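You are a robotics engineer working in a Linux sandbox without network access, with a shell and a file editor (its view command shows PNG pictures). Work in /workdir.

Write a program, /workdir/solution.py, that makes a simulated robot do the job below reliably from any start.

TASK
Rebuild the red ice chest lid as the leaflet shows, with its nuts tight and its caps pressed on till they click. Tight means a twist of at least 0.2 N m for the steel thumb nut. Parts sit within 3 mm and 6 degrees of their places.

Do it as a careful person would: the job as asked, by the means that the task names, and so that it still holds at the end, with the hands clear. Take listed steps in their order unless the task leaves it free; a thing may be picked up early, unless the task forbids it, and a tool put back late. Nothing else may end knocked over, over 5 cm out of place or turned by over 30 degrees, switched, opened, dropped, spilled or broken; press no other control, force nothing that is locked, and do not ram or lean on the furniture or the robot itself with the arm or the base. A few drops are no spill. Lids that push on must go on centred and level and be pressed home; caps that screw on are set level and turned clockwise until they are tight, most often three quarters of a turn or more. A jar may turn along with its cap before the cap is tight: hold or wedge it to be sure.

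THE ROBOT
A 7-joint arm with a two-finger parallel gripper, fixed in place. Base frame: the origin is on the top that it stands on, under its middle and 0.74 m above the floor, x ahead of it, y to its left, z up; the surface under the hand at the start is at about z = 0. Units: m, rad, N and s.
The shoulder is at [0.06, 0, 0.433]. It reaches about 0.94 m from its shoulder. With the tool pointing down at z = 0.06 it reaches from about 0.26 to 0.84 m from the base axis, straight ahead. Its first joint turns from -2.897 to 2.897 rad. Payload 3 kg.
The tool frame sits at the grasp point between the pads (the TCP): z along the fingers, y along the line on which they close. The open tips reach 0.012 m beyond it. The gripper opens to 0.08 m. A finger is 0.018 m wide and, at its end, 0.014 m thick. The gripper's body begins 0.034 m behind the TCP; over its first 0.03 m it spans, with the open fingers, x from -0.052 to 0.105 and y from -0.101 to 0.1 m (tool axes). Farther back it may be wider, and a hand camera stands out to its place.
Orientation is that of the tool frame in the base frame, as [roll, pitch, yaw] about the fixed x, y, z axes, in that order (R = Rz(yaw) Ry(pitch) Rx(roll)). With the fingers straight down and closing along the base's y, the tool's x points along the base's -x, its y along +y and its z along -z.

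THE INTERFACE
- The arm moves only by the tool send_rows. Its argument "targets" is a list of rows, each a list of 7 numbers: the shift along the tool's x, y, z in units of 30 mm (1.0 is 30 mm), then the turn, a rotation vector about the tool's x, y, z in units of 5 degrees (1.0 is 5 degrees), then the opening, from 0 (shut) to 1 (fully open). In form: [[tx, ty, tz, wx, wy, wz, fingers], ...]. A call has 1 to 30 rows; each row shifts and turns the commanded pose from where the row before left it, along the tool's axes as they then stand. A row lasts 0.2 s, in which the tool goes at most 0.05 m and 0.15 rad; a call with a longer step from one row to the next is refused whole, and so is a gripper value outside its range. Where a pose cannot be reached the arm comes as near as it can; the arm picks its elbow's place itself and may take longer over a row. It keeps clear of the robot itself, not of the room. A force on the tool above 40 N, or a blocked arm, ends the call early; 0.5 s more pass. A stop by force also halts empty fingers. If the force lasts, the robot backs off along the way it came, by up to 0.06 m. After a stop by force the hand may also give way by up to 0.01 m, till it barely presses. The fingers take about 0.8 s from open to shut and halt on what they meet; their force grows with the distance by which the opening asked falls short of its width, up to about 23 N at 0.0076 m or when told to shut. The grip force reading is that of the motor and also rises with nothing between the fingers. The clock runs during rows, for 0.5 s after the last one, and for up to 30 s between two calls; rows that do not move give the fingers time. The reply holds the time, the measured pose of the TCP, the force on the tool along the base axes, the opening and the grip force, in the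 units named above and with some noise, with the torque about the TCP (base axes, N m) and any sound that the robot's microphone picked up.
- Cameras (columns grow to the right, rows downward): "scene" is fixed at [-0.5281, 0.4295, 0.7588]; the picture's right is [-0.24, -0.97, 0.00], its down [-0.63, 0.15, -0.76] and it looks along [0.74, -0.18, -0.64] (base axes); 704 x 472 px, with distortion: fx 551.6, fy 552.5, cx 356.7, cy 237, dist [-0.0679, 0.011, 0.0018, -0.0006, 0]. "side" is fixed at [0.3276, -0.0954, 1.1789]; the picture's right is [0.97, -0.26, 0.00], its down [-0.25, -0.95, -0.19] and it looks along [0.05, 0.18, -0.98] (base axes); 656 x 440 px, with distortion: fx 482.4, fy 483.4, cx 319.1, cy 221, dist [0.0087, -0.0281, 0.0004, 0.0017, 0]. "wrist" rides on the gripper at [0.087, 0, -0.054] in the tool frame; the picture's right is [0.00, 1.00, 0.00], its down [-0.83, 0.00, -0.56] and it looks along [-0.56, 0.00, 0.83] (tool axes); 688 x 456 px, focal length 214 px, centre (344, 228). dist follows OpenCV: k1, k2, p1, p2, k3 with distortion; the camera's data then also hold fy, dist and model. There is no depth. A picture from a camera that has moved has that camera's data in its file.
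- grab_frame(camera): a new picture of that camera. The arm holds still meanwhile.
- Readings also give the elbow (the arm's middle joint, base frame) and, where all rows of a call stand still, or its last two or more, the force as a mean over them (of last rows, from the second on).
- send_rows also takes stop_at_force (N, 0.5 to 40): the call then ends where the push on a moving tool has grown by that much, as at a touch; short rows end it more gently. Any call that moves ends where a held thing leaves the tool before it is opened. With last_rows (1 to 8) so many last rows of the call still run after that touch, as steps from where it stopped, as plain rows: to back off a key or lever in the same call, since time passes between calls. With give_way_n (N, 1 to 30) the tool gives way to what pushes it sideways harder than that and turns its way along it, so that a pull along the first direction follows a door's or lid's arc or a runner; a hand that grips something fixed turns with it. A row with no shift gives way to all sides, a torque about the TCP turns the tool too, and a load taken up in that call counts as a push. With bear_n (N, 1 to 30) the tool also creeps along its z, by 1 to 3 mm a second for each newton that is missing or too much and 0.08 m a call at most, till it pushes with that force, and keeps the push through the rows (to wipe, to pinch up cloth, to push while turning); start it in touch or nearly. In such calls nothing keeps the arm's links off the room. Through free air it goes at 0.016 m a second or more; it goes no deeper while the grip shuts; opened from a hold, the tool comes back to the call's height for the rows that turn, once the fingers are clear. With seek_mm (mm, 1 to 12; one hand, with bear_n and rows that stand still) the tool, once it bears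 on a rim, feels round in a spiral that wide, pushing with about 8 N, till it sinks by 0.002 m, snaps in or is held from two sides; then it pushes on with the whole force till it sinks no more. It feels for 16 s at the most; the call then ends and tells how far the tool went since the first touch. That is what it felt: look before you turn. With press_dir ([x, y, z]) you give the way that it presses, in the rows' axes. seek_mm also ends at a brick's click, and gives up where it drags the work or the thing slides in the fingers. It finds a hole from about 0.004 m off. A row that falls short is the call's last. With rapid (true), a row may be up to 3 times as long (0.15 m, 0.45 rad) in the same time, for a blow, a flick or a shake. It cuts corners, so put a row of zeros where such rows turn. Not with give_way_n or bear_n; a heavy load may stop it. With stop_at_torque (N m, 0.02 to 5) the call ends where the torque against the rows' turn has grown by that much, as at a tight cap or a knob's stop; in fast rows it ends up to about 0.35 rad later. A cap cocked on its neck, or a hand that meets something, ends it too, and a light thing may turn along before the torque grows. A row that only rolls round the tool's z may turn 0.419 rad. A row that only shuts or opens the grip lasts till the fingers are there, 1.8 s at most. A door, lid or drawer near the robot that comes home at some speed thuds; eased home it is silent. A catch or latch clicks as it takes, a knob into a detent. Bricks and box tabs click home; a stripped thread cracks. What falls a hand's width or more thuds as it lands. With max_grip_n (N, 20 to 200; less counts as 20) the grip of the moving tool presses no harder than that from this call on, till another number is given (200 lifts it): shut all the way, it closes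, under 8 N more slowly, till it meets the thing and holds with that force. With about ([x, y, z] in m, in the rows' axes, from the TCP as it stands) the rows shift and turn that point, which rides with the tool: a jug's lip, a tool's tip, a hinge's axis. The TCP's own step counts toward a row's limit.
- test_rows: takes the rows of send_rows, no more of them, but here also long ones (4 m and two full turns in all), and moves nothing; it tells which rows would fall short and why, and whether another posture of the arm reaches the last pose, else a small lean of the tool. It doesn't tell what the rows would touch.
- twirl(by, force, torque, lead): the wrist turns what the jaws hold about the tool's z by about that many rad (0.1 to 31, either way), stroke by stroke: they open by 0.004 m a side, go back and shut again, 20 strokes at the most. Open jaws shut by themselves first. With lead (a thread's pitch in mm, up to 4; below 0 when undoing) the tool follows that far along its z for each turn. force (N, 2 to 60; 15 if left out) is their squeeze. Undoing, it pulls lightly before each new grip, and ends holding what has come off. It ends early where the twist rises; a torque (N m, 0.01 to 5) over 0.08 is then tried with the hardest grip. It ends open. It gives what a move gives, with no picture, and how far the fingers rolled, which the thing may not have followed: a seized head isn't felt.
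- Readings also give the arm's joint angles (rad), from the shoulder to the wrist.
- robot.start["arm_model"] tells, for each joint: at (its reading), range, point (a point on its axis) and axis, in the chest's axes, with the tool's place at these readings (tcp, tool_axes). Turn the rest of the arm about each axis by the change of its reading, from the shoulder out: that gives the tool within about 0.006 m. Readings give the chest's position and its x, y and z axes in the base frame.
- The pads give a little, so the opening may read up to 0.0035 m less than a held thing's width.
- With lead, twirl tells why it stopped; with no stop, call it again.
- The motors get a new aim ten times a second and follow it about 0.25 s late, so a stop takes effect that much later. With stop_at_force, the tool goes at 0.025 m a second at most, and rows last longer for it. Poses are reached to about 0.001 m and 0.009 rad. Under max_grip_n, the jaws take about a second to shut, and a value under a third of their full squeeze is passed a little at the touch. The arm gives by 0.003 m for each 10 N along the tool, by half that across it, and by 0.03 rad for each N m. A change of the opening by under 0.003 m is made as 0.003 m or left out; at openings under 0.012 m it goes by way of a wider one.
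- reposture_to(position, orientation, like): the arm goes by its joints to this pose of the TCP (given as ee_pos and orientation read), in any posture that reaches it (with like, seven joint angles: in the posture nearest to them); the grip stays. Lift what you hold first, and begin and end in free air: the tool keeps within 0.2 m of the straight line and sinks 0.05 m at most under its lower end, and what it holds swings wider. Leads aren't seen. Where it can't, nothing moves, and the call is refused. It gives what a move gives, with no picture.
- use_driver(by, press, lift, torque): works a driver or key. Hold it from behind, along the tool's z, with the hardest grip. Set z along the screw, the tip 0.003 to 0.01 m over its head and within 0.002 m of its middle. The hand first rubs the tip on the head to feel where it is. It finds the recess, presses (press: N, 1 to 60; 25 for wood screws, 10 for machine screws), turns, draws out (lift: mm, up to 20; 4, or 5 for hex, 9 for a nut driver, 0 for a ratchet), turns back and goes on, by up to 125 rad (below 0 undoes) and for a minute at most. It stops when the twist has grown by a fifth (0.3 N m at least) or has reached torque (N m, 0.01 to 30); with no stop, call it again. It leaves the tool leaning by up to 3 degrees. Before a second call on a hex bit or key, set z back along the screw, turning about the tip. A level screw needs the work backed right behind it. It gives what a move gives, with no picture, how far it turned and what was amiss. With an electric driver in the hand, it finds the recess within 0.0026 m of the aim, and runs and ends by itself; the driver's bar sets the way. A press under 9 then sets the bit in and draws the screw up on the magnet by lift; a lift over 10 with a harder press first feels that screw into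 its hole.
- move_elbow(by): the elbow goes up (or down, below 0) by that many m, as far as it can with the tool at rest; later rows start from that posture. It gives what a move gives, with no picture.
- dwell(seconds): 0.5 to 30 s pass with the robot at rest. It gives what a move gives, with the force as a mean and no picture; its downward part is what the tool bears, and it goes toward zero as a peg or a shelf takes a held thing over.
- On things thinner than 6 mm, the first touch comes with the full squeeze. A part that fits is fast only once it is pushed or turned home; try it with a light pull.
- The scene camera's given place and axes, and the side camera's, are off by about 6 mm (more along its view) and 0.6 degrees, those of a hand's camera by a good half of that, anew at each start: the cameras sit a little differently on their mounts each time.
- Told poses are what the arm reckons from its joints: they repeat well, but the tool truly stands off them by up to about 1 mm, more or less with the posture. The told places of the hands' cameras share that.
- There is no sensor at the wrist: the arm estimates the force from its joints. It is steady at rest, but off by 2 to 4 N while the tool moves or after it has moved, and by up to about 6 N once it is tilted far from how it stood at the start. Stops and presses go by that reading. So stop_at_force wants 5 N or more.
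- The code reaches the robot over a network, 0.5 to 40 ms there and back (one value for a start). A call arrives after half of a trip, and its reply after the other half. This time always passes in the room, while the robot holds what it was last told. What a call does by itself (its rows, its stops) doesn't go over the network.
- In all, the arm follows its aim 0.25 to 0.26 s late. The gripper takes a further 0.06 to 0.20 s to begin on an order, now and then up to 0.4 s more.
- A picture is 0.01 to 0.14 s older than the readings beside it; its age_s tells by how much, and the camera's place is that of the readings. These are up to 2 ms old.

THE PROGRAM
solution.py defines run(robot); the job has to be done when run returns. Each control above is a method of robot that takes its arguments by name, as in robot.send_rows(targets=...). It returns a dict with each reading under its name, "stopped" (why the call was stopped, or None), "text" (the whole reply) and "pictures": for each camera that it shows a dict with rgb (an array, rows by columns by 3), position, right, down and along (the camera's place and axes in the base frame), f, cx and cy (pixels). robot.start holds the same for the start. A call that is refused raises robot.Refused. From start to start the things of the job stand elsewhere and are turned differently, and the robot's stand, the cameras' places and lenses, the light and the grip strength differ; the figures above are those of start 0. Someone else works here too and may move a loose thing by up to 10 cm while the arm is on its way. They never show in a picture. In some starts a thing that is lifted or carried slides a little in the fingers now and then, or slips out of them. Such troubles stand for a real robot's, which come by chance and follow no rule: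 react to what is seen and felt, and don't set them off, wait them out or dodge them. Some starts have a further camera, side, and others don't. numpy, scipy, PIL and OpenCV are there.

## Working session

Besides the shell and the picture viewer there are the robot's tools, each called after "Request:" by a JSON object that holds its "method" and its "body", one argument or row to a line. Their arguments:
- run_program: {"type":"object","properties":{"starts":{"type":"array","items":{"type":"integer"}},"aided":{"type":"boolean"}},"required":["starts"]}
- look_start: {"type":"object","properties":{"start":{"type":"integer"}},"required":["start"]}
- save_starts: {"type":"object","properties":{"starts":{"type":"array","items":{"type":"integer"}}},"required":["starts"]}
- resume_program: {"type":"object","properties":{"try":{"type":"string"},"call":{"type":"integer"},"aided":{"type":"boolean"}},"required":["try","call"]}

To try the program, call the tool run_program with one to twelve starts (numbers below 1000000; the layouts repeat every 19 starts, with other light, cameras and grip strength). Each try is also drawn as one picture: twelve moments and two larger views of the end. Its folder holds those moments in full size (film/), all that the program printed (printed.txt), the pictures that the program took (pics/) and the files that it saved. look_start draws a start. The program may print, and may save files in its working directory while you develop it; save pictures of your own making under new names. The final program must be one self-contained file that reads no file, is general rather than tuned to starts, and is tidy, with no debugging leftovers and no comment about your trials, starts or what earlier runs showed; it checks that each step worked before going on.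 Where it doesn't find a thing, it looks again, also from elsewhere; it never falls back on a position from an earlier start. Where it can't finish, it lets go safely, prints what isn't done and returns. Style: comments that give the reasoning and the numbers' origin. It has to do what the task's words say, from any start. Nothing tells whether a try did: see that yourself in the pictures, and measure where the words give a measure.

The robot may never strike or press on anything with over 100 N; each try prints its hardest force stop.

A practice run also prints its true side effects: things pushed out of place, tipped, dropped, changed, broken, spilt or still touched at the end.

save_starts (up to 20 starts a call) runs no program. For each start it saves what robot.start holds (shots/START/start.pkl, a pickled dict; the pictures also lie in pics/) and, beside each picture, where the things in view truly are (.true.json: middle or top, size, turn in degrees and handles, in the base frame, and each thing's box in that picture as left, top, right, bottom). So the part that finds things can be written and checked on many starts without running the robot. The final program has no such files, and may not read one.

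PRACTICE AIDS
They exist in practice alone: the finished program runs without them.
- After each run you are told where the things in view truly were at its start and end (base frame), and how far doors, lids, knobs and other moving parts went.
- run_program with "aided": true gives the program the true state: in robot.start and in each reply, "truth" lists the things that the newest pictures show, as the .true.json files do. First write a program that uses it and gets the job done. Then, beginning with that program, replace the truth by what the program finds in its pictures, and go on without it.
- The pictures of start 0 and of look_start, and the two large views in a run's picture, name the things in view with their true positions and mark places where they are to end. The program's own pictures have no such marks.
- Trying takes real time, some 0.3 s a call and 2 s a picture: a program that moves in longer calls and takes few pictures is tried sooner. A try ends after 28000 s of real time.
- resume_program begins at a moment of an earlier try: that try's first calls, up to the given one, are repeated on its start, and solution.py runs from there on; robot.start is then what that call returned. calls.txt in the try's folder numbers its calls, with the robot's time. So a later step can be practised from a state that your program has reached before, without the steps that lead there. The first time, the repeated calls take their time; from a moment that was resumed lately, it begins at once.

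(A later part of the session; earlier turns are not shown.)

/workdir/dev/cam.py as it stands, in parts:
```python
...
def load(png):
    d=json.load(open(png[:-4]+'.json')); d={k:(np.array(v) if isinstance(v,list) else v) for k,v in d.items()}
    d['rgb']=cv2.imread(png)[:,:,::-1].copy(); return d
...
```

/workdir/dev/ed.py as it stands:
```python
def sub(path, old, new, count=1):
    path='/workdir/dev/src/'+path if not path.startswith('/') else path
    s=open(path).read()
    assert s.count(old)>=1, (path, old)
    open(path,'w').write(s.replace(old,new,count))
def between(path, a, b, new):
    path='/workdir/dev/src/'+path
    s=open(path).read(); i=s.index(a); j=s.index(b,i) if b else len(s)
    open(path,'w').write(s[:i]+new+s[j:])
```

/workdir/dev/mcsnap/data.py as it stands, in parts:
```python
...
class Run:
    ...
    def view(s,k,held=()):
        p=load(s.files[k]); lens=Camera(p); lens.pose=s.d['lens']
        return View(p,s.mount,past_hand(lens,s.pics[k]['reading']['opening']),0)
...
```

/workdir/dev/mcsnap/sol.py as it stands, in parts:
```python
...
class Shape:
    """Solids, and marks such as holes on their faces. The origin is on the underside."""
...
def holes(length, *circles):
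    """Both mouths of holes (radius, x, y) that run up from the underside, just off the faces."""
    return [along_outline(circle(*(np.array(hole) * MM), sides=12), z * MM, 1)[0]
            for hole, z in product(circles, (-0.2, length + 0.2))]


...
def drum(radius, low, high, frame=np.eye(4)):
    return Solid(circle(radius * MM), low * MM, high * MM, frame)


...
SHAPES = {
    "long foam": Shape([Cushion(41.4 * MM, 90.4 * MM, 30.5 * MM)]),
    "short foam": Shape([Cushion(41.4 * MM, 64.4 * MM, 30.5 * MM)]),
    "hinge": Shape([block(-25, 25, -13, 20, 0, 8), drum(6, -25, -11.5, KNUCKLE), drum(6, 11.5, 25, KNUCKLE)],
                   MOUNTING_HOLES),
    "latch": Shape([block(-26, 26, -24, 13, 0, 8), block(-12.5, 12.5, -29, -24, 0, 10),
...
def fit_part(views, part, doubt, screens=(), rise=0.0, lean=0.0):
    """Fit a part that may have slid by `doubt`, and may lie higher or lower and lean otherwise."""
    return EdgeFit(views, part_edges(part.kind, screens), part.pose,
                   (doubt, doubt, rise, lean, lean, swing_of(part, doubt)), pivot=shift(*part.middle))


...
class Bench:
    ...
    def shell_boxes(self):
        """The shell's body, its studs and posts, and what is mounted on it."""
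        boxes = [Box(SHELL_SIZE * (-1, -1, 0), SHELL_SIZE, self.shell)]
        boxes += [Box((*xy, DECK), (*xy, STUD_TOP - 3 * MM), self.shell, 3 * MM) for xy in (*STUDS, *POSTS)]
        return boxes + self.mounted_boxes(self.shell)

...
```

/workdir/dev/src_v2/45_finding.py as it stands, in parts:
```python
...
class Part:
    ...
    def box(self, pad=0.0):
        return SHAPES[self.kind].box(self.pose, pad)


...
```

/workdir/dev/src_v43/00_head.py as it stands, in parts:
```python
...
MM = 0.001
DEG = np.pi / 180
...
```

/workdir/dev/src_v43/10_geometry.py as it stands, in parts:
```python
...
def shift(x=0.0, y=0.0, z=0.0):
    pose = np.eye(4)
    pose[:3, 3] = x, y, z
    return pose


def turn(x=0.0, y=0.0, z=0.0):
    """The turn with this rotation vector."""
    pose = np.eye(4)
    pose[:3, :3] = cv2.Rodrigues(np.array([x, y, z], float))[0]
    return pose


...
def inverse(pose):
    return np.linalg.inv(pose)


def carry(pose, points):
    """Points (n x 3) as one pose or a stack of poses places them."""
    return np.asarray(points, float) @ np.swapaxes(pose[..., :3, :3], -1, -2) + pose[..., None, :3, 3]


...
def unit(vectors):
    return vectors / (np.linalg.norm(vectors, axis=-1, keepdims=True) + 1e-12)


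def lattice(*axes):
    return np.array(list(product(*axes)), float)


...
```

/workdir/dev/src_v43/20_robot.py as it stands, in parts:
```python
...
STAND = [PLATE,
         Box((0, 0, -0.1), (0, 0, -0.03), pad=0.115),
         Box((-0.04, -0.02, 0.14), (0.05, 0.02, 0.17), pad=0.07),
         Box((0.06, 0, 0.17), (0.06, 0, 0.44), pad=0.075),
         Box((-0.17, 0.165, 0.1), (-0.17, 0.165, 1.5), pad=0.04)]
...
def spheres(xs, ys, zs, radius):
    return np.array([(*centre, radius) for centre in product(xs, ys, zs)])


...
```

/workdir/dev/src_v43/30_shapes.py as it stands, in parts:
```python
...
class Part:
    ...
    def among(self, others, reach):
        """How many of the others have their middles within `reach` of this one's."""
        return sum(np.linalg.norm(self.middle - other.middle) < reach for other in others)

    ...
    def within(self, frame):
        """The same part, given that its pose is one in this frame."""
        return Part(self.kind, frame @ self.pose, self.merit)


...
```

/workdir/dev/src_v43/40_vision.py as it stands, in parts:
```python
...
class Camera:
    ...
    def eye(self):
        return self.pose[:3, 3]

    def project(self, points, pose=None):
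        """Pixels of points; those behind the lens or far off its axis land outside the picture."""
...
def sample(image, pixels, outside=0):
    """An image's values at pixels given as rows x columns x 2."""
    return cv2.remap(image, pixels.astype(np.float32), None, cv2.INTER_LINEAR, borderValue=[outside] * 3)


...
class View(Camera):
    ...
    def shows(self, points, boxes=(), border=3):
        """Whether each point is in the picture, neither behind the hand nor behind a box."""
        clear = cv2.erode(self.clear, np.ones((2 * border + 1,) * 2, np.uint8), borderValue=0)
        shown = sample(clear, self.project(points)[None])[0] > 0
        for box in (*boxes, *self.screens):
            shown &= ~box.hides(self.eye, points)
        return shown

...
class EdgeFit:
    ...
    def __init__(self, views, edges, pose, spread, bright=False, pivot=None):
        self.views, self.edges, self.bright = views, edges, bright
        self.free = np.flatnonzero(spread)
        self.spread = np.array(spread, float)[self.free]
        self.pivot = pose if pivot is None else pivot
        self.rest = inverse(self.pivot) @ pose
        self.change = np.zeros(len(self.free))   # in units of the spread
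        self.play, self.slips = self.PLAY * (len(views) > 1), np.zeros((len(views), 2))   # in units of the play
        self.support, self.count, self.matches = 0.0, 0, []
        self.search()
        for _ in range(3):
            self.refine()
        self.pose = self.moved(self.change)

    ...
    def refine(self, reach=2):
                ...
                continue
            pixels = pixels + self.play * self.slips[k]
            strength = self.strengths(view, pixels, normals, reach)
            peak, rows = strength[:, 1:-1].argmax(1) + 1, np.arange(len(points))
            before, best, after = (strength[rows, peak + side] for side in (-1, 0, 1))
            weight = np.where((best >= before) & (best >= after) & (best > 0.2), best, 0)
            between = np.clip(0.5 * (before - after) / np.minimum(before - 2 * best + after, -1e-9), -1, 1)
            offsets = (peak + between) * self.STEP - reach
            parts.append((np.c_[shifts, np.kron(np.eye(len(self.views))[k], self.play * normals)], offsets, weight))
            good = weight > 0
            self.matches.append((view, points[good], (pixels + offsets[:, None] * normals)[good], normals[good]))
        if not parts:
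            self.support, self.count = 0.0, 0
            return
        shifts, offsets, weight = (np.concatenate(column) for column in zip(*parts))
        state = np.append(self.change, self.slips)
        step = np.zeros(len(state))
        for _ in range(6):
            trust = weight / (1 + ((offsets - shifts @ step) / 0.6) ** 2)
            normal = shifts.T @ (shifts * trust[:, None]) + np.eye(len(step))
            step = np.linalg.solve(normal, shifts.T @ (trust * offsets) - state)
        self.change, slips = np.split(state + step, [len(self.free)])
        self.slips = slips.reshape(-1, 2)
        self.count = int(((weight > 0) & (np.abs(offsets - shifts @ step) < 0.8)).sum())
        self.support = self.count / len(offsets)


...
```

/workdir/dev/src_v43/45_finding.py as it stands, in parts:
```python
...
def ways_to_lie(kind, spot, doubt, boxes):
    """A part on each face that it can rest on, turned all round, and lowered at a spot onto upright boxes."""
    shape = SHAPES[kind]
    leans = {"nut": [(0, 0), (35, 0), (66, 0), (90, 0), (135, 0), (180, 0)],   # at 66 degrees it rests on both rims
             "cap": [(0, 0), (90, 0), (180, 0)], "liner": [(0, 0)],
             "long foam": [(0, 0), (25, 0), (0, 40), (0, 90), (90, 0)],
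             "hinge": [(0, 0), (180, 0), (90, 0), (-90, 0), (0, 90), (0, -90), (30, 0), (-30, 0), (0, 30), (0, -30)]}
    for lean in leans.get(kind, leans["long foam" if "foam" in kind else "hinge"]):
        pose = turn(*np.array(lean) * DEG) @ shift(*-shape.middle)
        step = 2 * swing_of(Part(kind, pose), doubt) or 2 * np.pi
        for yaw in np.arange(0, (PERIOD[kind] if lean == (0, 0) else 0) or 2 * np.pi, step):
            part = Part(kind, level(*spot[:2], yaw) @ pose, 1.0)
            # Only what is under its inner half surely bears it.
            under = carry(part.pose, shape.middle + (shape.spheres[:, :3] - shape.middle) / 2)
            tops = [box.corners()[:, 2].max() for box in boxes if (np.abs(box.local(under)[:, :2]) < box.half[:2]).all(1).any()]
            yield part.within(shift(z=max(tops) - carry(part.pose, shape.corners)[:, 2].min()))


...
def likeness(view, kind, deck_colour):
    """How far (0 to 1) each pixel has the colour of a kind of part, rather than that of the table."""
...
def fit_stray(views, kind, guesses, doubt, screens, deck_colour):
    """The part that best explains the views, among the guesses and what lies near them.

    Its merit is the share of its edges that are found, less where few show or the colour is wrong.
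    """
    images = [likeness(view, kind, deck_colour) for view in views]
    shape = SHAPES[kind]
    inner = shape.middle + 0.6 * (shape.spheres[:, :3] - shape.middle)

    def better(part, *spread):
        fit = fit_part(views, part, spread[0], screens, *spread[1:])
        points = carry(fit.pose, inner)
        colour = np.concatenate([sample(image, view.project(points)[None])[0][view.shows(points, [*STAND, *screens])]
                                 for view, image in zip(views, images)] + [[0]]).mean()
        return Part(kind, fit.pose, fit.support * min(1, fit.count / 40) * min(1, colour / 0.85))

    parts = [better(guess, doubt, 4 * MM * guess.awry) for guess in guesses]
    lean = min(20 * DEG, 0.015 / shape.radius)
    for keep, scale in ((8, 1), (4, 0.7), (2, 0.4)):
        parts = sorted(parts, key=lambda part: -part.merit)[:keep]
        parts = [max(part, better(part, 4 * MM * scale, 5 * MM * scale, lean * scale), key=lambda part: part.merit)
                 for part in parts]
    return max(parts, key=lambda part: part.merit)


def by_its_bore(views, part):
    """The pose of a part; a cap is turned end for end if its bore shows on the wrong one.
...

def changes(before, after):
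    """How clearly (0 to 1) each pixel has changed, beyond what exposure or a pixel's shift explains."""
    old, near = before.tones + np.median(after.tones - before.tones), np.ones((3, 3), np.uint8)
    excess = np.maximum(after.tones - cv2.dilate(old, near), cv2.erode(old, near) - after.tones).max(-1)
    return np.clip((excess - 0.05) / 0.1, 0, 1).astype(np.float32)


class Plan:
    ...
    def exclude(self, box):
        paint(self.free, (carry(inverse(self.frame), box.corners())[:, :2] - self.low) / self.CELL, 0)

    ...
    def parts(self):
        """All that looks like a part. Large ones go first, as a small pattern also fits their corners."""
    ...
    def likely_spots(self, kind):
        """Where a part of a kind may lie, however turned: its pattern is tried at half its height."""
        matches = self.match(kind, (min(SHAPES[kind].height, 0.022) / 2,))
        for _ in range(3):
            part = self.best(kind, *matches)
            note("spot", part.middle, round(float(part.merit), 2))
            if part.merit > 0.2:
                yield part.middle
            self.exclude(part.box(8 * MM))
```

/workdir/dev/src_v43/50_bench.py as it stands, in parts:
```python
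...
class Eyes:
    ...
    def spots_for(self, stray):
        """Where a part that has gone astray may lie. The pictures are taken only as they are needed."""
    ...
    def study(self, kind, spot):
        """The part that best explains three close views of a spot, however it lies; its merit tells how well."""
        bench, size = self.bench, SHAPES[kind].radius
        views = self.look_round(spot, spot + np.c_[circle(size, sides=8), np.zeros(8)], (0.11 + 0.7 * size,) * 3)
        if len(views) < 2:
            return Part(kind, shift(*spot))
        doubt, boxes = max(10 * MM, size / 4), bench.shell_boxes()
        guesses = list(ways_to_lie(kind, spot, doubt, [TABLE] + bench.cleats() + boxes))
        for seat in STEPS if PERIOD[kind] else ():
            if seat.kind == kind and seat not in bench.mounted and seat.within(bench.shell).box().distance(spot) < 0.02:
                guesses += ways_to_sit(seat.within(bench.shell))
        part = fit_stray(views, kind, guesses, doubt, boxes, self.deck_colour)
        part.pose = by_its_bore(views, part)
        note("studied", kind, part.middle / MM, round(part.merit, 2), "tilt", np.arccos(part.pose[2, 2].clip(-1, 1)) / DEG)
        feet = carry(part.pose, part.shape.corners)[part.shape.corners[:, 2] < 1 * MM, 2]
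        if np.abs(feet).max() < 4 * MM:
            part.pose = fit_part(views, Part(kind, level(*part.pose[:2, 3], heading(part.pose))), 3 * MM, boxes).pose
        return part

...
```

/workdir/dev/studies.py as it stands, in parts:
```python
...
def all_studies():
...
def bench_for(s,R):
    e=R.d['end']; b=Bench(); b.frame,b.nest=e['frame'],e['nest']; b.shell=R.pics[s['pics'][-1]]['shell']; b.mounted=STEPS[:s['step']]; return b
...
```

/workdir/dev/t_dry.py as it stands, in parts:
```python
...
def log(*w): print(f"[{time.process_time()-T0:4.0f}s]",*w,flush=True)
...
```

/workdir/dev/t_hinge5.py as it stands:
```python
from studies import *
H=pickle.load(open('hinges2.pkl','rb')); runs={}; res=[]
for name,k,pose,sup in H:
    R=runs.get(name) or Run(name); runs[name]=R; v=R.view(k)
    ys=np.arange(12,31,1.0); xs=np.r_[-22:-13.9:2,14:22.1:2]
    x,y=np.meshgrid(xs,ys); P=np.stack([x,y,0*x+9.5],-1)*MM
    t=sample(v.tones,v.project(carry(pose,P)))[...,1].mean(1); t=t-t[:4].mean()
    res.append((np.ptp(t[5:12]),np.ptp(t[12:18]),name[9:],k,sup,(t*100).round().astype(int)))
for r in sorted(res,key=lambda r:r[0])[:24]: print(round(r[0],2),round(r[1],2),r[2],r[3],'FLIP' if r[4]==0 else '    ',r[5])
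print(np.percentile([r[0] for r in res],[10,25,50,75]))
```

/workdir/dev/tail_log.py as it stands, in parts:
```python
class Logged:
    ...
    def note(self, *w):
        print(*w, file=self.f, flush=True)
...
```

```bash
cd /workdir/dev; cat >> t_hinge5.py <<'EOF'
print()
o=[]
for (name,k,pose,sup),r in zip(H,res):
    e=unit(carry(inverse(pose),[runs[name].view(k).eye])[0]-(0,0.022,0.01)); o.append((round(e[1],2),round(e[0],2),round(r[0],2),'FLIP' if sup==0 else ''))
print(sorted(o))
EOF
OMP_NUM_THREADS=1 python3 t_hinge5.py | tail -1 | sed 's/np.float..//g; s/(\([0-9.-]*\))/\1/g'
```

```text
[(-0.8, 0.05, 0.46, ''), (-0.65, 0.03, 0.52, ''), (-0.65, 0.03, 0.55, ''), (-0.65, 0.03, 0.68, ''), (-0.65, 0.03, 0.76, ''), (-0.65, 0.04, 0.7, ''), (-0.64, -0.05, 1.19, ''), (-0.64, -0.04, 0.52, ''), (-0.64, -0.04, 0.57, ''), (-0.64, -0.04, 0.57, ''), (-0.64, -0.04, 0.68, ''), (-0.64, -0.02, 0.48, ''), (-0.64, -0.01, 0.63, ''), (-0.64, 0.0, 0.56, ''), (-0.64, 0.02, 0.55, ''), (-0.64, 0.02, 0.58, ''), (-0.64, 0.02, 0.69, ''), (-0.64, 0.02, 1.13, ''), (-0.64, 0.03, 1.12, ''), (-0.63, -0.04, 0.51, ''), (-0.63, -0.04, 0.51, ''), (-0.63, -0.03, 0.36, ''), (-0.63, -0.03, 0.63, ''), (-0.63, -0.03, 1.27, ''), (-0.63, -0.02, 0.52, ''), (-0.63, -0.02, 0.54, ''), (-0.63, -0.01, 0.53, ''), (-0.63, -0.01, 0.72, ''), (-0.63, -0.0, 0.43, ''), (-0.63, 0.0, 0.47, ''), (-0.63, -0.0, 0.67, ''), (-0.63, 0.01, 0.6, ''), (-0.63, 0.01, 0.8, ''), (-0.63, 0.02, 0.68, ''), (-0.63, 0.02, 1.19, ''), (-0.63, 0.03, 0.45, ''), (-0.63, 0.03, 0.88, ''), (-0.63, 0.05, 1.0, ''), (-0.63, 0.06, 0.44, ''), (-0.62, -0.05, 0.64, ''), (-0.62, -0.03, 0.53, ''), (-0.62, -0.03, 0.67, ''), (-0.62, -0.03, 0.7, ''), (-0.62, -0.01, 0.53, ''), (-0.62, -0.01, 1.0, ''), (-0.62, 0.0, 0.63, ''), (-0.62, -0.0, 0.86, ''), (-0.62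, 0.0, 1.34, ''), (-0.62, 0.01, 0.52, ''), (-0.62, 0.02, 0.72, ''), (-0.61, 0.01, 0.69, ''), (-0.61, 0.02, 0.81, ''), (-0.6, -0.02, 0.5, ''), (-0.6, -0.02, 0.61, ''), (-0.6, 0.04, 0.84, ''), (-0.58, -0.0, 0.76, ''), (-0.43, 0.02, 0.58, ''), (-0.42, 0.01, 0.58, ''), (-0.23, -0.04, 0.1, 'FLIP'), (-0.14, -0.16, 0.18, 'FLIP'), (-0.12, 0.05, 0.24, 'FLIP'), (-0.08, -0.43, 0.26, 'FLIP'), (-0.03, -0.63, 0.66, ''), (-0.01, -0.62, 0.56, ''), (0.01, 0.01, 0.82, ''), (0.04, -0.01, 0.85, ''), (0.42, -0.04, 0.19, ''), (0.42, -0.02, 0.22, ''), (0.43, -0.04, 0.19, ''), (0.43, 0.02, 0.13, ''), (0.44, -0.05, 0.16, ''), (0.44, -0.0, 0.14, ''), (0.44, -0.0, 0.16, ''), (0.44, 0.03, 0.16, ''), (0.44, 0.03, 0.21, ''), (0.45, -0.06, 0.18, ''), (0.45, 0.0, 0.1, ''), (0.45, 0.02, 0.21, ''), (0.46, -0.05, 0.11, ''), (0.46, -0.03, 0.09, ''), (0.46, -0.02, 0.31, ''), (0.46, 0.02, 0.16, ''), (0.47, -0.03, 0.19, ''), (0.47, 0.03, 0.31, '')]
```

```bash
cd /workdir/dev; python3 - <<'EOF'
from ed import *
sub('40_vision.py','''        self.support, self.count, self.matches = 0.0, 0, []
''','''        self.count, self.support = 0, 0.0   # how many edge points were found, and what share of them
        self.clarity = 0.0                  # that share with faint edges counting less, and all sides alike
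        self.matches = []
''')
sub('40_vision.py','''            parts.append((np.c_[shifts, np.kron(np.eye(len(self.views))[k], self.play * normals)], offsets, weight))
''','''            sides = 8 * k + np.rint(np.arctan2(*normals.T) / (45 * DEG)).astype(int) % 8
            parts.append((np.c_[shifts, np.kron(np.eye(len(self.views))[k], self.play * normals)], offsets, weight, sides))
''')
sub('40_vision.py','''            self.support, self.count = 0.0, 0
            return
        shifts, offsets, weight = (''','''            self.count, self.support, self.clarity = 0, 0.0, 0.0
            return
        shifts, offsets, weight, sides = (''')
sub('40_vision.py','''        self.count = int(((weight > 0) & (np.abs(offsets - shifts @ step) < 0.8)).sum())
        self.support = self.count / len(offsets)
''','''        found = np.clip(weight / 0.2 - 1, 0, 1) * (np.abs(offsets - shifts @ step) < 0.8)
        self.count, self.support = np.count_nonzero(found), np.mean(found > 0)
        self.clarity = np.mean([found[sides == side].mean() for side in np.unique(sides)])
''')
sub('45_finding.py','''    Its merit is the share of its edges that are found, less where few show or the colour is wrong.
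''','''    Its merit is the clarity of its edges, less where few show or the colour is wrong. Up to half
    of a steel nut may mirror the wood.
''')
sub('45_finding.py','''fit.support * min(1, fit.count / 40) * min(1, colour / 0.85))''','''fit.clarity * min(1, fit.count / 50) * min(1, colour / (0.5 if kind == "nut" else 0.85)))''')
sub('45_finding.py','''def changes(before, after):''','''def by_its_groove(views, part):
    """The pose of a part; a hinge is turned over if the groove along its knuckles belies the fit.

    Its outline is about the same either way up. From above, the groove on its top changes the
    brightness by over a third, while the underside runs on evenly to the knuckles.
    """
    if part.kind != "hinge" or abs(part.pose[2, 2]) < 0.9:
        return part.pose
    face_up, face_down = sorted((part.pose, part.pose @ shift(z=8 * MM) @ turn(y=np.pi)), key=lambda pose: -pose[2, 2])
    strip = carry(face_up, lattice(range(17, 23), (-21, -18, -15, 15, 18, 21), (9.5,))[:, (1, 0, 2)] * MM)
    depths = [np.ptp(sample(view.tones, view.project(strip).reshape(6, 6, 2))[..., 1].mean(1)) for view in views
              if view.shows(strip, STAND).all() and unit(view.eye - strip[0]) @ face_up[:3, 1] < 0.2]
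    return part.pose if not depths else face_up if max(depths) > 0.2 else face_down


def changes(before, after):''')
sub('45_finding.py','''            self.exclude(part.box(8 * MM))''','''            self.exclude(part.box(2 * MM))''')
sub('45_finding.py','''"hinge": [(0, 0), (180, 0), (90, 0), (-90, 0), (0, 90), (0, -90), (30, 0), (-30, 0), (0, 30), (0, -30)]}''',
'''"hinge": [(0, 0), (174, 0), (189, 0), (90, 0), (-90, 0), (0, 90), (0, -90), (30, 0), (-30, 0), (0, 30), (0, -30)]}''')
sub('50_bench.py','''        part.pose = by_its_bore(views, part)
        note("studied"''','''        for cue in (by_its_bore, by_its_groove):
            part.pose = cue(views, part)
        note("studied"''')
EOF
grep -n "def lattice" -A4 src/10_geometry.py; cd ..; bash dev/build.sh dev/tail_log.py dev/tail_run.py; cd dev
cat > t_hinge6.py <<'EOF'
from studies import *
H=pickle.load(open('hinges2.pkl','rb')); runs={}; o=[]
for name,k,pose,sup in H:
    R=runs.get(name) or Run(name); runs[name]=R; view=R.view(k); face_up=pose
    strip = carry(face_up, lattice(range(17, 23), (-21, -18, -15, 15, 18, 21), (9.5,))[:, (1, 0, 2)] * MM)
    if view.shows(strip, STAND).all() and unit(view.eye - strip[0]) @ face_up[:3, 1] < 0.2:
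        o.append((round(float(np.ptp(sample(view.tones, view.project(strip).reshape(6, 6, 2))[..., 1].mean(1))),2),'FLIP' if sup==0 else '',int(by_its_groove([view],Part('hinge',pose))[2,2])))
print(sorted(o)[:20])
EOF
OMP_NUM_THREADS=1 python3 t_hinge6.py
pkill -STOP -f t_dry.py; sed -i 's/^idx=.*/idx=[i for i in sorted(TRUE+FALSE+[331,263]) if len(sys.argv)<4 or S[i]["kind"] in sys.argv[3:]]/' t_merit.py; export OMP_NUM_THREADS=1; (python3 t_merit.py 0 b nut cap hinge > m0.txt &  python3 t_merit.py 1 b nut cap hinge > m1.txt; wait); pkill -CONT -f t_dry.py; sort -k6,6nr m0.txt m1.txt
```

```text
59:def lattice(*axes):
60-    return np.array(list(product(*axes)), float)
61-
62-
63-class Box:
[(0.09, 'FLIP', -1), (0.09, 'FLIP', -1), (0.09, 'FLIP', -1), (0.1, 'FLIP', -1), (0.31, '', 1), (0.33, '', 1), (0.36, '', 0), (0.37, '', 1), (0.38, '', 1), (0.38, '', 1), (0.39, '', 1), (0.39, '', 1), (0.41, '', 1), (0.42, '', 1), (0.43, '', 1), (0.44, '', 1), (0.44, '', 1), (0.46, '', 1), (0.47, '', 1), (0.48, '', 1)]
329 T 027_start136 cap 0.89 0.93 [430. 242.   7.] 1 2.4s
258 T 026_start114 cap 0.85 0.91 [486. 407.   7.] 180 2.4s
243 T 025_start107 cap 0.86 0.9 [178. 121.   7.] 178 2.1s
266 T 026_start122 cap 0.82 0.88 [ 605. -179.    8.] 1 2.3s
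328 T 027_start136 cap 0.86 0.87 [423. 506.  50.] 1 2.6s
340 T 027_start141 hinge 0.86 0.85 [ 366. -191.    1.] 174 39.4s
351 T 027_start151 nut 0.8 0.83 [ 444. -587.    8.] 4 9.7s
88 T 024_start82 cap 0.65 0.82 [353. -97.   8.] 0 2.5s
337 T 027_start138 nut 0.8 0.81 [ 308. -101.    8.] 3 8.7s
350 T 027_start145 nut 0.76 0.8 [402.   6.   9.] 4 9.6s
83 T 024_start80 nut 0.5 0.8 [  62. -313.    8.] 2 8.2s
300 F 027_start133 nut 0.32 0.76 [319. 130.   8.] 6 8.8s
349 T 027_start141 nut 0.7 0.76 [ 596. -265.    8.] 4 9.6s
251 T 025_start112 nut 0.58 0.73 [ -11. -403.    8.] 4 7.1s
264 T 026_start122 nut 0.58 0.69 [ 703. -100.    9.] 3 7.6s
285 T 027_start133 nut 0.65 0.63 [439. 265.   9.] 178 8.5s
331 ? 027_start138 nut 0.47 0.61 [ 285. -125.    6.] 8 9.3s
341 T 027_start141 nut 0.37 0.58 [ 578. -287.   12.] 63 8.8s
80 T 024_start80 nut 0.48 0.54 [  53. -321.   11.] 64 9.3s
257 T 026_start114 cap 0.53 0.52 [480. 424.   8.] 88 2.2s
265 T 026_start122 cap 0.54 0.5 [ 588. -165.   10.] 84 2.3s
319 F 027_start133 nut 0.36 0.5 [ 73. 224.  37.] 89 7.5s
347 T 027_start141 nut 0.47 0.5 [ 579. -288.   12.] 64 9.7s
287 T 027_start133 nut 0.47 0.47 [487. 351.  11.] 92 8.2s
282 T 027_start133 nut 0.52 0.46 [438. 264.   8.] 177 8.3s
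299 F 027_start133 nut 0.53 0.45 [-154.  229.   16.] 90 8.3s
322 F 027_start133 nut 0.51 0.45 [ 808. -127.   10.] 95 8.3s
308 F 027_start133 nut 0.49 0.44 [ 804. -126.   10.] 93 9.1s
323 F 027_start133 nut 0.54 0.43 [ 806. -127.    7.] 94 8.5s
309 F 027_start133 nut 0.44 0.41 [ 805. -127.    7.] 85 8.3s
312 F 027_start133 nut 0.42 0.41 [ 70. 227.  35.] 90 8.6s
291 F 027_start133 nut 0.54 0.4 [ 69. 229.  36.] 66 7.5s
303 F 027_start133 nut 0.45 0.39 [ 806. -124.    9.] 90 8.9s
314 F 027_start133 nut 0.51 0.39 [ 807. -126.   10.] 90 8.6s
316 F 027_start133 nut 0.49 0.39 [ 808. -127.    9.] 94 8.2s
242 F 025_start107 cap 0.36 0.38 [130. 333.  59.] 89 2.0s
246 F 025_start107 cap 0.47 0.38 [143. 173.  34.] 94 1.4s
302 T 027_start133 nut 0.51 0.38 [486. 354.   9.] 7 8.2s
313 F 027_start133 nut 0.39 0.37 [512. 350.  11.] 67 9.8s
326 F 027_start133 nut 0.35 0.36 [ 57. 180.  12.] 66 5.6s
295 F 027_start133 nut 0.41 0.35 [ 72. 224.  34.] 89 8.2s
306 F 027_start133 nut 0.4 0.35 [507. 345.  10.] 65 10.0s
270 F 026_start126 hinge 0.48 0.34 [ 64. 227.  35.] 90 34.3s
288 F 027_start133 nut 0.35 0.34 [222.  64.   9.] 66 8.2s
305 F 027_start133 nut 0.35 0.34 [133. 342.  68.] 26 10.2s
240 F 025_start107 cap 0.33 0.32 [121. 336.  60.] 86 2.6s
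284 F 027_start133 nut 0.34 0.32 [223.  65.  11.] 85 7.9s
286 F 027_start133 nut 0.39 0.32 [508. 348.   6.] 34 8.8s
290 F 027_start133 nut 0.36 0.32 [139. 347.  43.] 83 9.5s
292 F 027_start133 nut 0.38 0.32 [508. 347.  13.] 92 8.7s
301 F 027_start133 nut 0.4 0.32 [510. 351.   9.] 72 10.0s
315 F 027_start133 nut 0.37 0.32 [ 751. -123.    9.] 90 10.3s
245 F 025_start107 cap 0.45 0.31 [156. 211.  38.] 86 1.9s
320 F 027_start133 nut 0.4 0.31 [509. 346.  11.] 87 9.9s
321 F 027_start133 nut 0.48 0.31 [ 748. -123.   11.] 87 9.5s
293 F 027_start133 nut 0.38 0.29 [ 808. -124.   12.] 90 8.4s
297 F 027_start133 nut 0.35 0.29 [306. 345.  45.] 73 9.4s
348 F 027_start141 nut 0.37 0.29 [ 557. -729.   15.] 64 8.6s
283 F 027_start133 nut 0.27 0.27 [587. 138.   9.] 32 8.5s
332 F 027_start138 nut 0.3 0.27 [ 183. -358.   12.] 89 8.8s
81 F 024_start80 nut 0.31 0.26 [ 207. -334.    8.] 164 8.7s
304 F 027_start133 nut 0.37 0.25 [121. 332.  65.] 90 11.9s
84 F 024_start80 nut 0.28 0.24 [ 209. -330.   11.] 135 8.7s
241 F 025_start107 cap 0.27 0.23 [306. 344.  58.] 90 2.2s
271 F 026_start126 hinge 0.63 0.18 [ 36. 173.   5.] 10 12.7s
244 F 025_start107 cap 0.34 0.0 [138. 164.  12.] 77 2.1s
82 F 024_start80 nut 0.3 0.0 [ 544. -328.    9.] 0 7.1s
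```

```bash
cd /workdir/dev; grep -h -A8 "^# change" ../runs/02[4-7]_start*/log.txt | grep "^# change\|^# studied" | cut -c1-70 | paste - - | sort -u | awk '{print}' | head -70
```

```text
# change [ 0.25 -0.18  0.04] 0.7	# studied long foam [ 255.3  -171.68   31.05] 0.74 tilt 12.65262945260
# change [ 0.36 -0.18  0.05] 0.63	# studied hinge [ 365.23 -190.81    4.13] 0.86 tilt 2.3858973188610926
# change [ 0.42 -0.11  0.04] 0.15	# studied nut [ 410.77 -102.81   12.91] 0.01 tilt 41.54732639305075
# change [ 0.56 -0.35  0.05] 0.09	# studied nut [ 548.17 -334.31    9.83] 0.3 tilt 62.10108410019735
# change [ 0.61 -0.15  0.05] 0.3	# change [ 0.72 -0.06  0.04] 0.17
# change [0.03 0.17 0.03] 0.17	# change [0.23 0.31 0.05] 0.43
# change [0.03 0.2  0.05] 0.43	# studied nut [ 47.57 217.32  11.87] 0.0 tilt 130.1299654603308
# change [0.03 0.21 0.05] 0.28	# change [0.03 0.2  0.05] 0.28
# change [0.03 0.24 0.05] 0.48	# change [0.03 0.22 0.03] 0.43
# change [0.04 0.19 0.04] 0.48	# studied nut [ 50.87 183.14  16.88] 0.35 tilt 82.57695509723969
# change [0.05 0.21 0.05] 0.45	# studied nut [ 63.63 215.96  10.56] 0.01 tilt 66.0
# change [0.06 0.22 0.05] 0.42	# change [0.03 0.23 0.05] 0.51
# change [0.06 0.23 0.05] 0.25	# change [0.03 0.19 0.04] 0.25
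# change [0.06 0.23 0.05] 0.42	# change [0.03 0.23 0.05] 0.59
# change [0.08 0.19 0.03] 0.34	# change [ 0.57 -0.22  0.05] 0.04
# change [0.08 0.2  0.03] 0.29	# change [0.13 0.27 0.04] 0.35
# change [0.09 0.23 0.03] 0.31	# change [0.21 0.16 0.03] 0.29
# change [0.11 0.24 0.03] 0.4	# studied long foam [122.96 253.01  35.45] 0.51 tilt 4.148578876178137
# change [0.11 0.26 0.03] 0.37	# studied long foam [122.91 262.38  45.56] 0.49 tilt 82.79038229479748
# change [0.12 0.34 0.03] 0.21	# studied cap [120.81 339.93  60.04] 0.33 tilt 90.87563526185696
# change [0.13 0.14 0.03] 0.26	# change [0.16 0.19 0.05] 0.26
# change [0.13 0.28 0.04] 0.35	# studied long foam [122.53 270.51  43.31] 0.47 tilt 78.70623933362144
# change [0.13 0.34 0.05] 0.15	# studied cap [127.99 334.45  60.05] 0.36 tilt 93.35495280244034
# change [0.14 0.17 0.04] 0.25	# change [0.21 0.19 0.04] 0.31
# change [0.14 0.36 0.03] 0.28	# change [0.06 0.22 0.05] 0.25
# change [0.16 0.28 0.05] 0.39	# studied long foam [165.67 282.92  41.11] 0.43 tilt 9.116468682368188
# change [0.16 0.3  0.05] 0.35	# studied long foam [163.53 298.99  41.22] 0.46 tilt 1.747254864377944
# change [0.21 0.03 0.05] 0.16	# change [0.19 0.   0.05] 0.12
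# change [0.21 0.17 0.03] 0.25	# change [0.39 0.37 0.02] 0.16
# change [0.3  0.36 0.03] 0.18	# studied cap [300.95 347.57  45.47] 0.27 tilt 86.38486901358102
# change [0.38 0.38 0.05] 0.4	# studied long foam [366.72 373.88  18.86] 0.27 tilt 94.51649242899605
# change [0.42 0.51 0.05] 0.98	# studied cap [422.89 506.31  49.62] 0.86 tilt 0.9235676285682468
# studied liner [189.64 263.74  48.65] 0.72 tilt 2.1596384071997847	# change [0.37 0.29 0.05] 0.56
# studied long foam [ 259.43 -219.84   21.03] 0.69 tilt 0.0	# change [0.05 0.22 0.05] 0.2
# studied long foam [123.48 267.16  42.24] 0.49 tilt 78.26167383792415	# change [0.09 0.22 0.03] 0.31
# studied nut [ 26.61 188.31  13.21] 0.16 tilt 64.19483371309113	# change [0.3  0.36 0.03] 0.24
# studied nut [115.03 336.99  62.17] 0.37 tilt 89.2052829496967	# change [0.13 0.35 0.05] 0.37
# studied nut [131.41 338.94  65.42] 0.35 tilt 87.53263517849997	# change [0.03 0.18 0.03] 0.26
# studied nut [186.2   -0.78   9.  ] 0.0 tilt 0.0	# change [0.32 0.13 0.05] 0.1
# studied nut [305.82 349.01  48.93] 0.35 tilt 117.80781573260626	# change [0.11 0.34 0.03] 0.53
# studied nut [362.96 289.91  22.39] 0.15 tilt 90.0	# change [0.03 0.24 0.05] 0.28
# studied short foam [389.7  380.25  27.7 ] 0.0 tilt 25.00000000000000	# change [0.5  0.02 0.04] 0.12
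# studied short foam [403.73 311.33  65.28] 0.17 tilt 10.0184394419589	# change [ 0.26 -0.22  0.03] 0.63
# studied short foam [487.55  19.82  25.75] 0.02 tilt 21.3864384405476	# change [0.39 0.32 0.05] 0.09
```

```bash
cd /workdir/dev; cat > t_nutmodel.py <<'EOF'
from studies import *
import sol
S=all_studies(); M={}
for k in (0,1): M.update(pickle.load(open(f'merit_a_{k}.pkl','rb')))
data=[]
for i in (80,341,347,287,302,285,349,264):
    s=S[i]; R=Run(s['run']); data.append(([R.view(k) for k in s['pics']],M[i]['pose'],bench_for(s,R).shell_boxes()))
def score(R=12.1,lo=8,hi=18,r=8,h=3.2,top=0):
    sol.SHAPES['nut']=Shape([drum(R,lo,hi),drum(r,top,lo)],holes(hi,(h,0,0)))
    out=[]
    for views,pose,boxes in data:
        f=fit_part(views,Part('nut',pose),1.5*MM,boxes,1.5*MM,0.08); f=fit_part(views,Part('nut',f.pose),1*MM,boxes,1*MM,0.05); out.append(f.clarity)
    return np.round(out,2),round(float(np.mean(out)),3)
print(score())
for k,vals in dict(R=(11.5,11.8,12.4,12.7),lo=(7,7.5,8.5,9),hi=(17,17.5,18.5),r=(7.4,7.7,8.3,8.6),h=(2.9,3.5,3.8)).items():
    for v in vals: print(k,v,*score(**{k:v}),flush=True)
EOF
OMP_NUM_THREADS=1 python3 t_nutmodel.py
```

```text
(array([0.53, 0.57, 0.48, 0.45, 0.54, 0.62, 0.73, 0.68], dtype=float32), 0.576)
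R 11.5 [0.57 0.57 0.56 0.49 0.55 0.57 0.77 0.56] 0.579
R 11.8 [0.56 0.59 0.56 0.46 0.5  0.6  0.75 0.63] 0.58
R 12.4 [0.49 0.53 0.41 0.42 0.5  0.57 0.59 0.74] 0.532
R 12.7 [0.41 0.46 0.41 0.37 0.42 0.45 0.52 0.68] 0.466
lo 7 [0.47 0.52 0.41 0.38 0.41 0.57 0.69 0.66] 0.512
lo 7.5 [0.5  0.53 0.45 0.39 0.43 0.62 0.71 0.69] 0.541
lo 8.5 [0.55 0.61 0.48 0.45 0.49 0.63 0.71 0.7 ] 0.579
lo 9 [0.5  0.61 0.5  0.46 0.46 0.64 0.7  0.7 ] 0.57
hi 17 [0.53 0.6  0.5  0.46 0.52 0.63 0.68 0.71] 0.578
hi 17.5 [0.5  0.61 0.46 0.43 0.46 0.63 0.72 0.7 ] 0.564
hi 18.5 [0.53 0.56 0.46 0.48 0.41 0.64 0.7  0.68] 0.558
r 7.4 [0.51 0.56 0.4  0.46 0.43 0.52 0.73 0.68] 0.537
r 7.7 [0.5  0.57 0.44 0.43 0.48 0.55 0.73 0.68] 0.547
r 8.3 [0.56 0.57 0.51 0.49 0.49 0.64 0.73 0.68] 0.585
r 8.6 [0.56 0.59 0.56 0.43 0.52 0.66 0.73 0.68] 0.592
h 2.9 [0.55 0.6  0.49 0.5  0.54 0.65 0.65 0.69] 0.585
h 3.5 [0.53 0.57 0.48 0.52 0.54 0.61 0.65 0.62] 0.566
h 3.8 [0.58 0.6  0.46 0.48 0.56 0.58 0.63 0.61] 0.564
```

```bash
cd /workdir/dev; cat > t_knurl.py <<'EOF'
from studies import *
S=all_studies(); runs={}
def knurl(views,pose,boxes):
    a=np.arange(0,2*np.pi,2*DEG); n=np.c_[np.cos(a),np.sin(a),0*a]; out=[]
    for v in views:
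        P=carry(pose,(n[None]*12+np.arange(10.5,16,1.25)[:,None,None]*(0,0,1.0))*MM)
        ok=((n@pose[:3,:3].T*unit(v.eye-P[2])).sum(1)>0.6)&v.shows(P[2],STAND+boxes)
        t=np.log(sample(v.rgb,v.project(P))[...,1].mean(0)+5); hp=t-gaussian_filter1d(t,3,mode='wrap')
        out.append((np.median(np.abs(hp[ok])) if ok.sum()>15 else np.nan))
    return np.round(out,3)
for tag in 'ab':
    M={}
    for k in (0,1): M.update(pickle.load(open(f'merit_{tag}_{k}.pkl','rb')))
    for i in sorted(M,key=lambda i:(not M[i]['true'],i)):
        s=S[i]
        if s['kind']!='nut' or M[i]['merit']<0.33: continue
        R=runs.get(s['run']) or Run(s['run']); runs[s['run']]=R
        print(tag,i,'T' if M[i]['true'] else 'F',round(M[i]['merit'],2),round(np.arccos(M[i]['pose'][2,2].clip(-1,1))/DEG),knurl([R.view(k) for k in s['pics']],M[i]['pose'],bench_for(s,R).shell_boxes()))
EOF
OMP_NUM_THREADS=1 python3 t_knurl.py
```

```text
a 80 T 0.39 64 [0.18 0.17  nan]
a 83 T 0.78 2 [nan nan nan]
a 251 T 0.73 4 [nan nan nan]
a 264 T 0.66 3 [nan nan nan]
a 282 T 0.52 1 [nan nan nan]
a 285 T 0.65 178 [nan nan nan]
a 287 T 0.5 92 [0.07 0.07 0.21]
a 302 T 0.55 88 [0.07 0.05 0.2 ]
a 337 T 0.79 3 [nan nan nan]
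a 341 T 0.37 63 [0.25 0.2  0.22]
a 347 T 0.47 64 [0.16 0.21 0.22]
a 349 T 0.74 4 [nan nan nan]
a 350 T 0.77 4 [nan nan nan]
a 351 T 0.8 4 [nan nan nan]
a 81 F 0.34 164 [nan nan nan]
a 283 F 0.35 179 [nan nan nan]
a 284 F 0.4 24 [nan nan nan]
a 286 F 0.44 34 [ nan  nan 0.02]
a 288 F 0.37 37 [0.01 0.04 0.01]
a 290 F 0.42 83 [0.01 0.02 0.01]
a 291 F 0.45 91 [0.   0.01 0.01]
a 292 F 0.38 92 [0.01 0.01 0.02]
a 293 F 0.41 90 [0.01 0.01 0.01]
a 295 F 0.44 88 [0.01 0.01 0.03]
a 297 F 0.35 102 [0.02 0.01 0.01]
a 299 F 0.53 90 [0. 0. 0.]
a 300 F 0.74 6 [nan nan nan]
a 301 F 0.38 37 [ nan  nan 0.01]
a 303 F 0.49 95 [0.01 0.01 0.01]
a 304 F 0.38 9 [nan nan nan]
a 305 F 0.37 35 [ nan 0.03  nan]
a 306 F 0.4 66 [0.02  nan 0.03]
a 308 F 0.59 93 [0.01 0.01 0.01]
a 309 F 0.44 93 [0.   0.01 0.01]
a 312 F 0.54 90 [0. 0. 0.]
a 313 F 0.42 28 [nan nan nan]
a 314 F 0.51 95 [0.01 0.01 0.01]
a 315 F 0.46 89 [0.01 0.01 0.01]
a 316 F 0.46 94 [0.01 0.01 0.01]
a 319 F 0.45 89 [0.01 0.02 0.02]
a 320 F 0.38 77 [0.02 0.02 0.03]
a 321 F 0.44 86 [0.01 0.01 0.01]
a 322 F 0.56 95 [0.01 0.   0.01]
a 323 F 0.53 94 [0.   0.01 0.01]
a 326 F 0.48 117 [0.01  nan  nan]
a 331 F 0.47 8 [nan nan nan]
a 348 F 0.35 70 [0.01 0.01 0.  ]
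b 80 T 0.54 64 [0.19 0.16  nan]
b 83 T 0.8 2 [nan nan nan]
b 251 T 0.73 4 [nan nan nan]
b 264 T 0.69 3 [nan nan nan]
b 282 T 0.46 177 [nan nan nan]
b 285 T 0.63 178 [nan nan nan]
b 287 T 0.47 92 [0.07 0.07 0.21]
b 302 T 0.38 7 [nan nan nan]
b 337 T 0.81 3 [nan nan nan]
b 341 T 0.58 63 [0.25 0.2  0.22]
b 347 T 0.5 64 [0.15 0.19 0.17]
b 349 T 0.76 4 [nan nan nan]
b 350 T 0.8 4 [nan nan nan]
b 351 T 0.83 4 [nan nan nan]
b 288 F 0.34 66 [0.01 0.01 0.  ]
b 291 F 0.4 66 [0.01 0.01 0.  ]
b 295 F 0.35 89 [0.01 0.02 0.01]
b 299 F 0.45 90 [0. 0. 0.]
b 300 F 0.76 6 [nan nan nan]
b 303 F 0.39 90 [0.01 0.01 0.01]
b 305 F 0.34 26 [ nan 0.06  nan]
b 306 F 0.35 65 [0.03 0.02 0.02]
b 308 F 0.44 93 [0.01 0.01 0.01]
b 309 F 0.41 85 [0.   0.01 0.01]
b 312 F 0.41 90 [0.01 0.   0.  ]
b 313 F 0.37 67 [0.01 0.01 0.02]
b 314 F 0.39 90 [0.01 0.01 0.  ]
b 316 F 0.39 94 [0.01 0.   0.01]
b 319 F 0.5 89 [0.01 0.02 0.02]
b 322 F 0.45 95 [0.01 0.   0.01]
b 323 F 0.43 94 [0.   0.01 0.01]
b 326 F 0.36 66 [nan nan nan]
b 331 F 0.61 8 [nan nan nan]
```

```bash
cd /workdir/dev; python3 - <<'EOF'
from ed import *
between('45_finding.py','def fit_stray(','    parts = [better(guess','''def knurling(views, pose):
    """Whether a nut's rim is striped (1) or smooth (-1) where it faces the cameras; 0 if it faces none.

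    The knurl varies the brightness by 7 to 20 percent, a camera's grain by 1 to 3.
    """
    angles, depths = np.arange(0, 360, 2) * DEG, []
    outward = np.c_[np.cos(angles), np.sin(angles), 0 * angles]
    band = carry(pose, np.array([12 * outward + (0, 0, z) for z in range(11, 16)]) * MM)
    for view in views:
        facing = (outward @ pose[:3, :3].T * unit(view.eye - band[2])).sum(1) > 0.6
        tones = np.log(sample(view.rgb, view.project(band))[..., 1].mean(0) + 5)
        if facing.sum() > 15:
            depths.append(np.median(np.abs(tones - gaussian_filter1d(tones, 3, mode="wrap"))[facing]))
    return np.clip(np.mean(depths) / 0.045 - 1, -1, 1) if depths else 0


def fit_stray(views, kind, guesses, doubt, screens, deck_colour):
    """The part that best explains the views, among the guesses and what lies near them.

    Its merit is the clarity of its edges, less where few show or the colour is wrong. The faces
    of a nut on its side mirror the wood and lose their edges, but its knurl makes up for that.
    """
    images = [likeness(view, kind, deck_colour) for view in views]
    shape = SHAPES[kind]
    inner = shape.middle + 0.6 * (shape.spheres[:, :3] - shape.middle)

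    def better(part, *spread):
        fit = fit_part(views, part, spread[0], screens, *spread[1:])
        points = carry(fit.pose, inner)
        colour = np.concatenate([sample(image, view.project(points)[None])[0][view.shows(points, [*STAND, *screens])]
                                 for view, image in zip(views, images)] + [[0]]).mean()
        bonus, enough = (0.15 * knurling(views, fit.pose), 0.5) if kind == "nut" else (0, 0.85)
        return Part(kind, fit.pose, (fit.clarity + bonus) * min(1, fit.count / 50) * min(1, colour / enough))

''')
between('50_bench.py','        A true pose has over 0.55','        if finds:','''        A true pose has a merit of 0.5 to 1, but straight edges and shadows can give a false one 0.4.
        So a find under 0.6 has to outdo all other spots, and one that has misled before counts for less.
        """
        bench, finds = self.bench, {}
        known = [part.within(bench.shell) for part in bench.mounted] + [part for part in bench.loose if part.merit > 0.55]
        for spot in self.spots_for(stray):
            part = self.study(stray.kind, spot)
            if part.merit > 0.42 and not part.among(known, 8 * MM):
                finds[part] = part.merit * 0.85 ** part.among(bench.phantoms, 15 * MM)
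                if finds[part] > 0.6:
                    break
''')
EOF
sed -n '/^def fit_stray/,/^def by_its_bore/p' src/45_finding.py | tail -14; cd ..; bash dev/build.sh dev/tail_log.py dev/tail_run.py; cd dev
pkill -STOP -f t_dry.py; export OMP_NUM_THREADS=1; (python3 t_merit.py 0 c > m0.txt &  python3 t_merit.py 1 c > m1.txt; wait); pkill -CONT -f t_dry.py; cat m0.txt m1.txt | sed 's/ foam/foam/' | sort -k6,6nr | awk '$6>0.33 || $2=="T"'
```

```text
                                 for view, image in zip(views, images)] + [[0]]).mean()
        bonus, enough = (0.15 * knurling(views, fit.pose), 0.5) if kind == "nut" else (0, 0.85)
        return Part(kind, fit.pose, (fit.clarity + bonus) * min(1, fit.count / 50) * min(1, colour / enough))

    parts = [better(guess, doubt, 4 * MM * guess.awry) for guess in guesses]
    lean = min(20 * DEG, 0.015 / shape.radius)
    for keep, scale in ((8, 1), (4, 0.7), (2, 0.4)):
        parts = sorted(parts, key=lambda part: -part.merit)[:keep]
        parts = [max(part, better(part, 4 * MM * scale, 5 * MM * scale, lean * scale), key=lambda part: part.merit)
                 for part in parts]
    return max(parts, key=lambda part: part.merit)


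def by_its_bore(views, part):
236 T 025_start100 longfoam 1.0 1.0 [ 406. -288.   15.] 0 10.7s
249 T 025_start111 longfoam 0.91 1.0 [359.  41.  15.] 0 10.9s
268 T 026_start123 longfoam 0.87 1.0 [602. 323.  15.] 0 10.9s
330 T 027_start138 longfoam 1.0 1.0 [ 378. -272.   15.] 0 9.7s
253 T 025_start113 longfoam 0.99 0.99 [  -7. -289.   15.] 0 10.0s
274 T 026_start129 longfoam 0.72 0.99 [ 292. -226.   15.] 0 11.6s
238 T 025_start104 longfoam 0.97 0.98 [600. 329.  15.] 1 10.0s
272 T 026_start129 longfoam 0.62 0.98 [ 355. -287.   15.] 1 11.3s
78 T 024_start77 longfoam 0.99 0.98 [  64. -319.   14.] 1 11.3s
237 T 025_start104 longfoam 0.95 0.97 [598. 326.  15.] 0 10.2s
259 T 026_start115 longfoam 0.95 0.97 [450. -56.  15.] 1 10.9s
86 T 024_start81 longfoam 0.86 0.97 [ 406. -290.   14.] 0 9.7s
273 T 026_start129 shortfoam 0.7 0.94 [ 589. -387.   15.] 0 9.8s
329 T 027_start136 cap 0.89 0.93 [430. 242.   7.] 1 2.5s
252 T 025_start113 longfoam 0.74 0.92 [ 255. -171.   31.] 13 9.4s
256 T 026_start114 longfoam 0.8 0.92 [570. 345.  15.] 1 10.3s
255 T 026_start114 shortfoam 0.84 0.91 [528. 393.  15.] 1 9.0s
258 T 026_start114 cap 0.85 0.91 [486. 407.   7.] 180 2.4s
243 T 025_start107 cap 0.86 0.9 [178. 121.   7.] 178 2.5s
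267 T 026_start123 longfoam 0.8 0.89 [599. 323.  15.] 1 10.3s
277 T 027_start133 latch 0.86 0.89 [605. 366.  -0.] 180 47.6s
278 T 027_start133 latch 0.86 0.89 [585. 339.   7.] 1 46.2s
254 T 025_start95 latch 0.61 0.88 [211. 174.  32.] 1 39.8s
266 T 026_start122 cap 0.82 0.88 [ 605. -179.    8.] 1 2.4s
248 T 025_start108 longfoam 0.62 0.87 [ 293. -216.   15.] 1 10.7s
276 T 026_start130 liner 0.83 0.87 [507.  56.  16.] 0 6.3s
328 T 027_start136 cap 0.86 0.87 [423. 506.  50.] 1 2.8s
239 T 025_start104 latch 0.77 0.86 [208. 173.  33.] 2 46.2s
250 T 025_start111 latch 0.69 0.86 [210. 171.  32.] 0 42.6s
340 T 027_start141 hinge 0.86 0.85 [ 366. -191.    1.] 174 38.1s
87 T 024_start82 liner 0.79 0.84 [248. 370.  15.] 0 6.1s
351 T 027_start151 nut 0.8 0.83 [ 444. -587.    8.] 4 9.5s
79 T 024_start77 liner 0.82 0.83 [ 663. -205.   16.] 0 6.2s
88 T 024_start82 cap 0.65 0.82 [353. -97.   8.] 0 2.4s
337 T 027_start138 nut 0.8 0.81 [ 308. -101.    8.] 3 9.0s
350 T 027_start145 nut 0.76 0.8 [402.   6.   9.] 4 9.8s
83 T 024_start80 nut 0.5 0.79 [  62. -313.    8.] 2 9.0s
338 T 027_start138 liner 0.77 0.78 [ 75. 359.  22.] 8 6.7s
275 T 026_start130 liner 0.72 0.76 [189. 264.  48.] 2 8.2s
300 F 027_start133 nut 0.32 0.76 [319. 130.   8.] 6 10.9s
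349 T 027_start141 nut 0.7 0.76 [ 596. -265.    8.] 4 8.7s
269 T 026_start124 longfoam 0.69 0.75 [ 259. -220.   21.] 0 12.6s
339 T 027_start138 liner 0.76 0.74 [ 248. -233.   15.] 0 6.8s
341 T 027_start141 nut 0.37 0.73 [ 578. -287.   12.] 63 9.3s
251 T 025_start112 nut 0.58 0.72 [ -11. -403.    8.] 4 8.4s
80 T 024_start80 nut 0.48 0.7 [  53. -321.   11.] 64 8.4s
264 T 026_start122 nut 0.58 0.68 [ 703. -100.    9.] 3 8.2s
302 T 027_start133 nut 0.51 0.68 [487. 352.  12.] 88 9.8s
347 T 027_start141 nut 0.47 0.65 [ 579. -288.   12.] 64 9.2s
285 T 027_start133 nut 0.65 0.63 [439. 265.   9.] 178 8.7s
287 T 027_start133 nut 0.47 0.62 [487. 351.  11.] 92 9.4s
331 ? 027_start138 nut 0.47 0.61 [ 285. -125.    6.] 8 9.3s
263 ? 026_start117 shortfoam 0.43 0.55 [-397.   47.   15.] 17 8.6s
257 T 026_start114 cap 0.53 0.52 [480. 424.   8.] 88 2.4s
265 T 026_start122 cap 0.54 0.5 [ 588. -165.   10.] 84 2.4s
282 T 027_start133 nut 0.52 0.49 [441. 263.   6.] 91 9.5s
305 F 027_start133 nut 0.35 0.49 [133. 342.  68.] 26 10.8s
319 F 027_start133 nut 0.36 0.41 [ 73. 224.  37.] 89 8.7s
242 F 025_start107 cap 0.36 0.38 [130. 333.  59.] 89 2.5s
246 F 025_start107 cap 0.47 0.38 [143. 173.  34.] 94 2.0s
292 F 027_start133 nut 0.38 0.38 [502. 349.  13.] 34 9.8s
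286 F 027_start133 nut 0.39 0.37 [502. 351.  14.] 39 9.7s
306 F 027_start133 nut 0.4 0.36 [505. 348.   8.] 33 10.7s
326 F 027_start133 nut 0.35 0.36 [ 48. 182.  16.] 115 5.4s
301 F 027_start133 nut 0.4 0.35 [502. 351.  11.] 43 9.6s
304 F 027_start133 nut 0.37 0.35 [117. 336.  64.] 83 12.1s
270 F 026_start126 hinge 0.48 0.34 [ 64. 227.  35.] 90 38.4s
```

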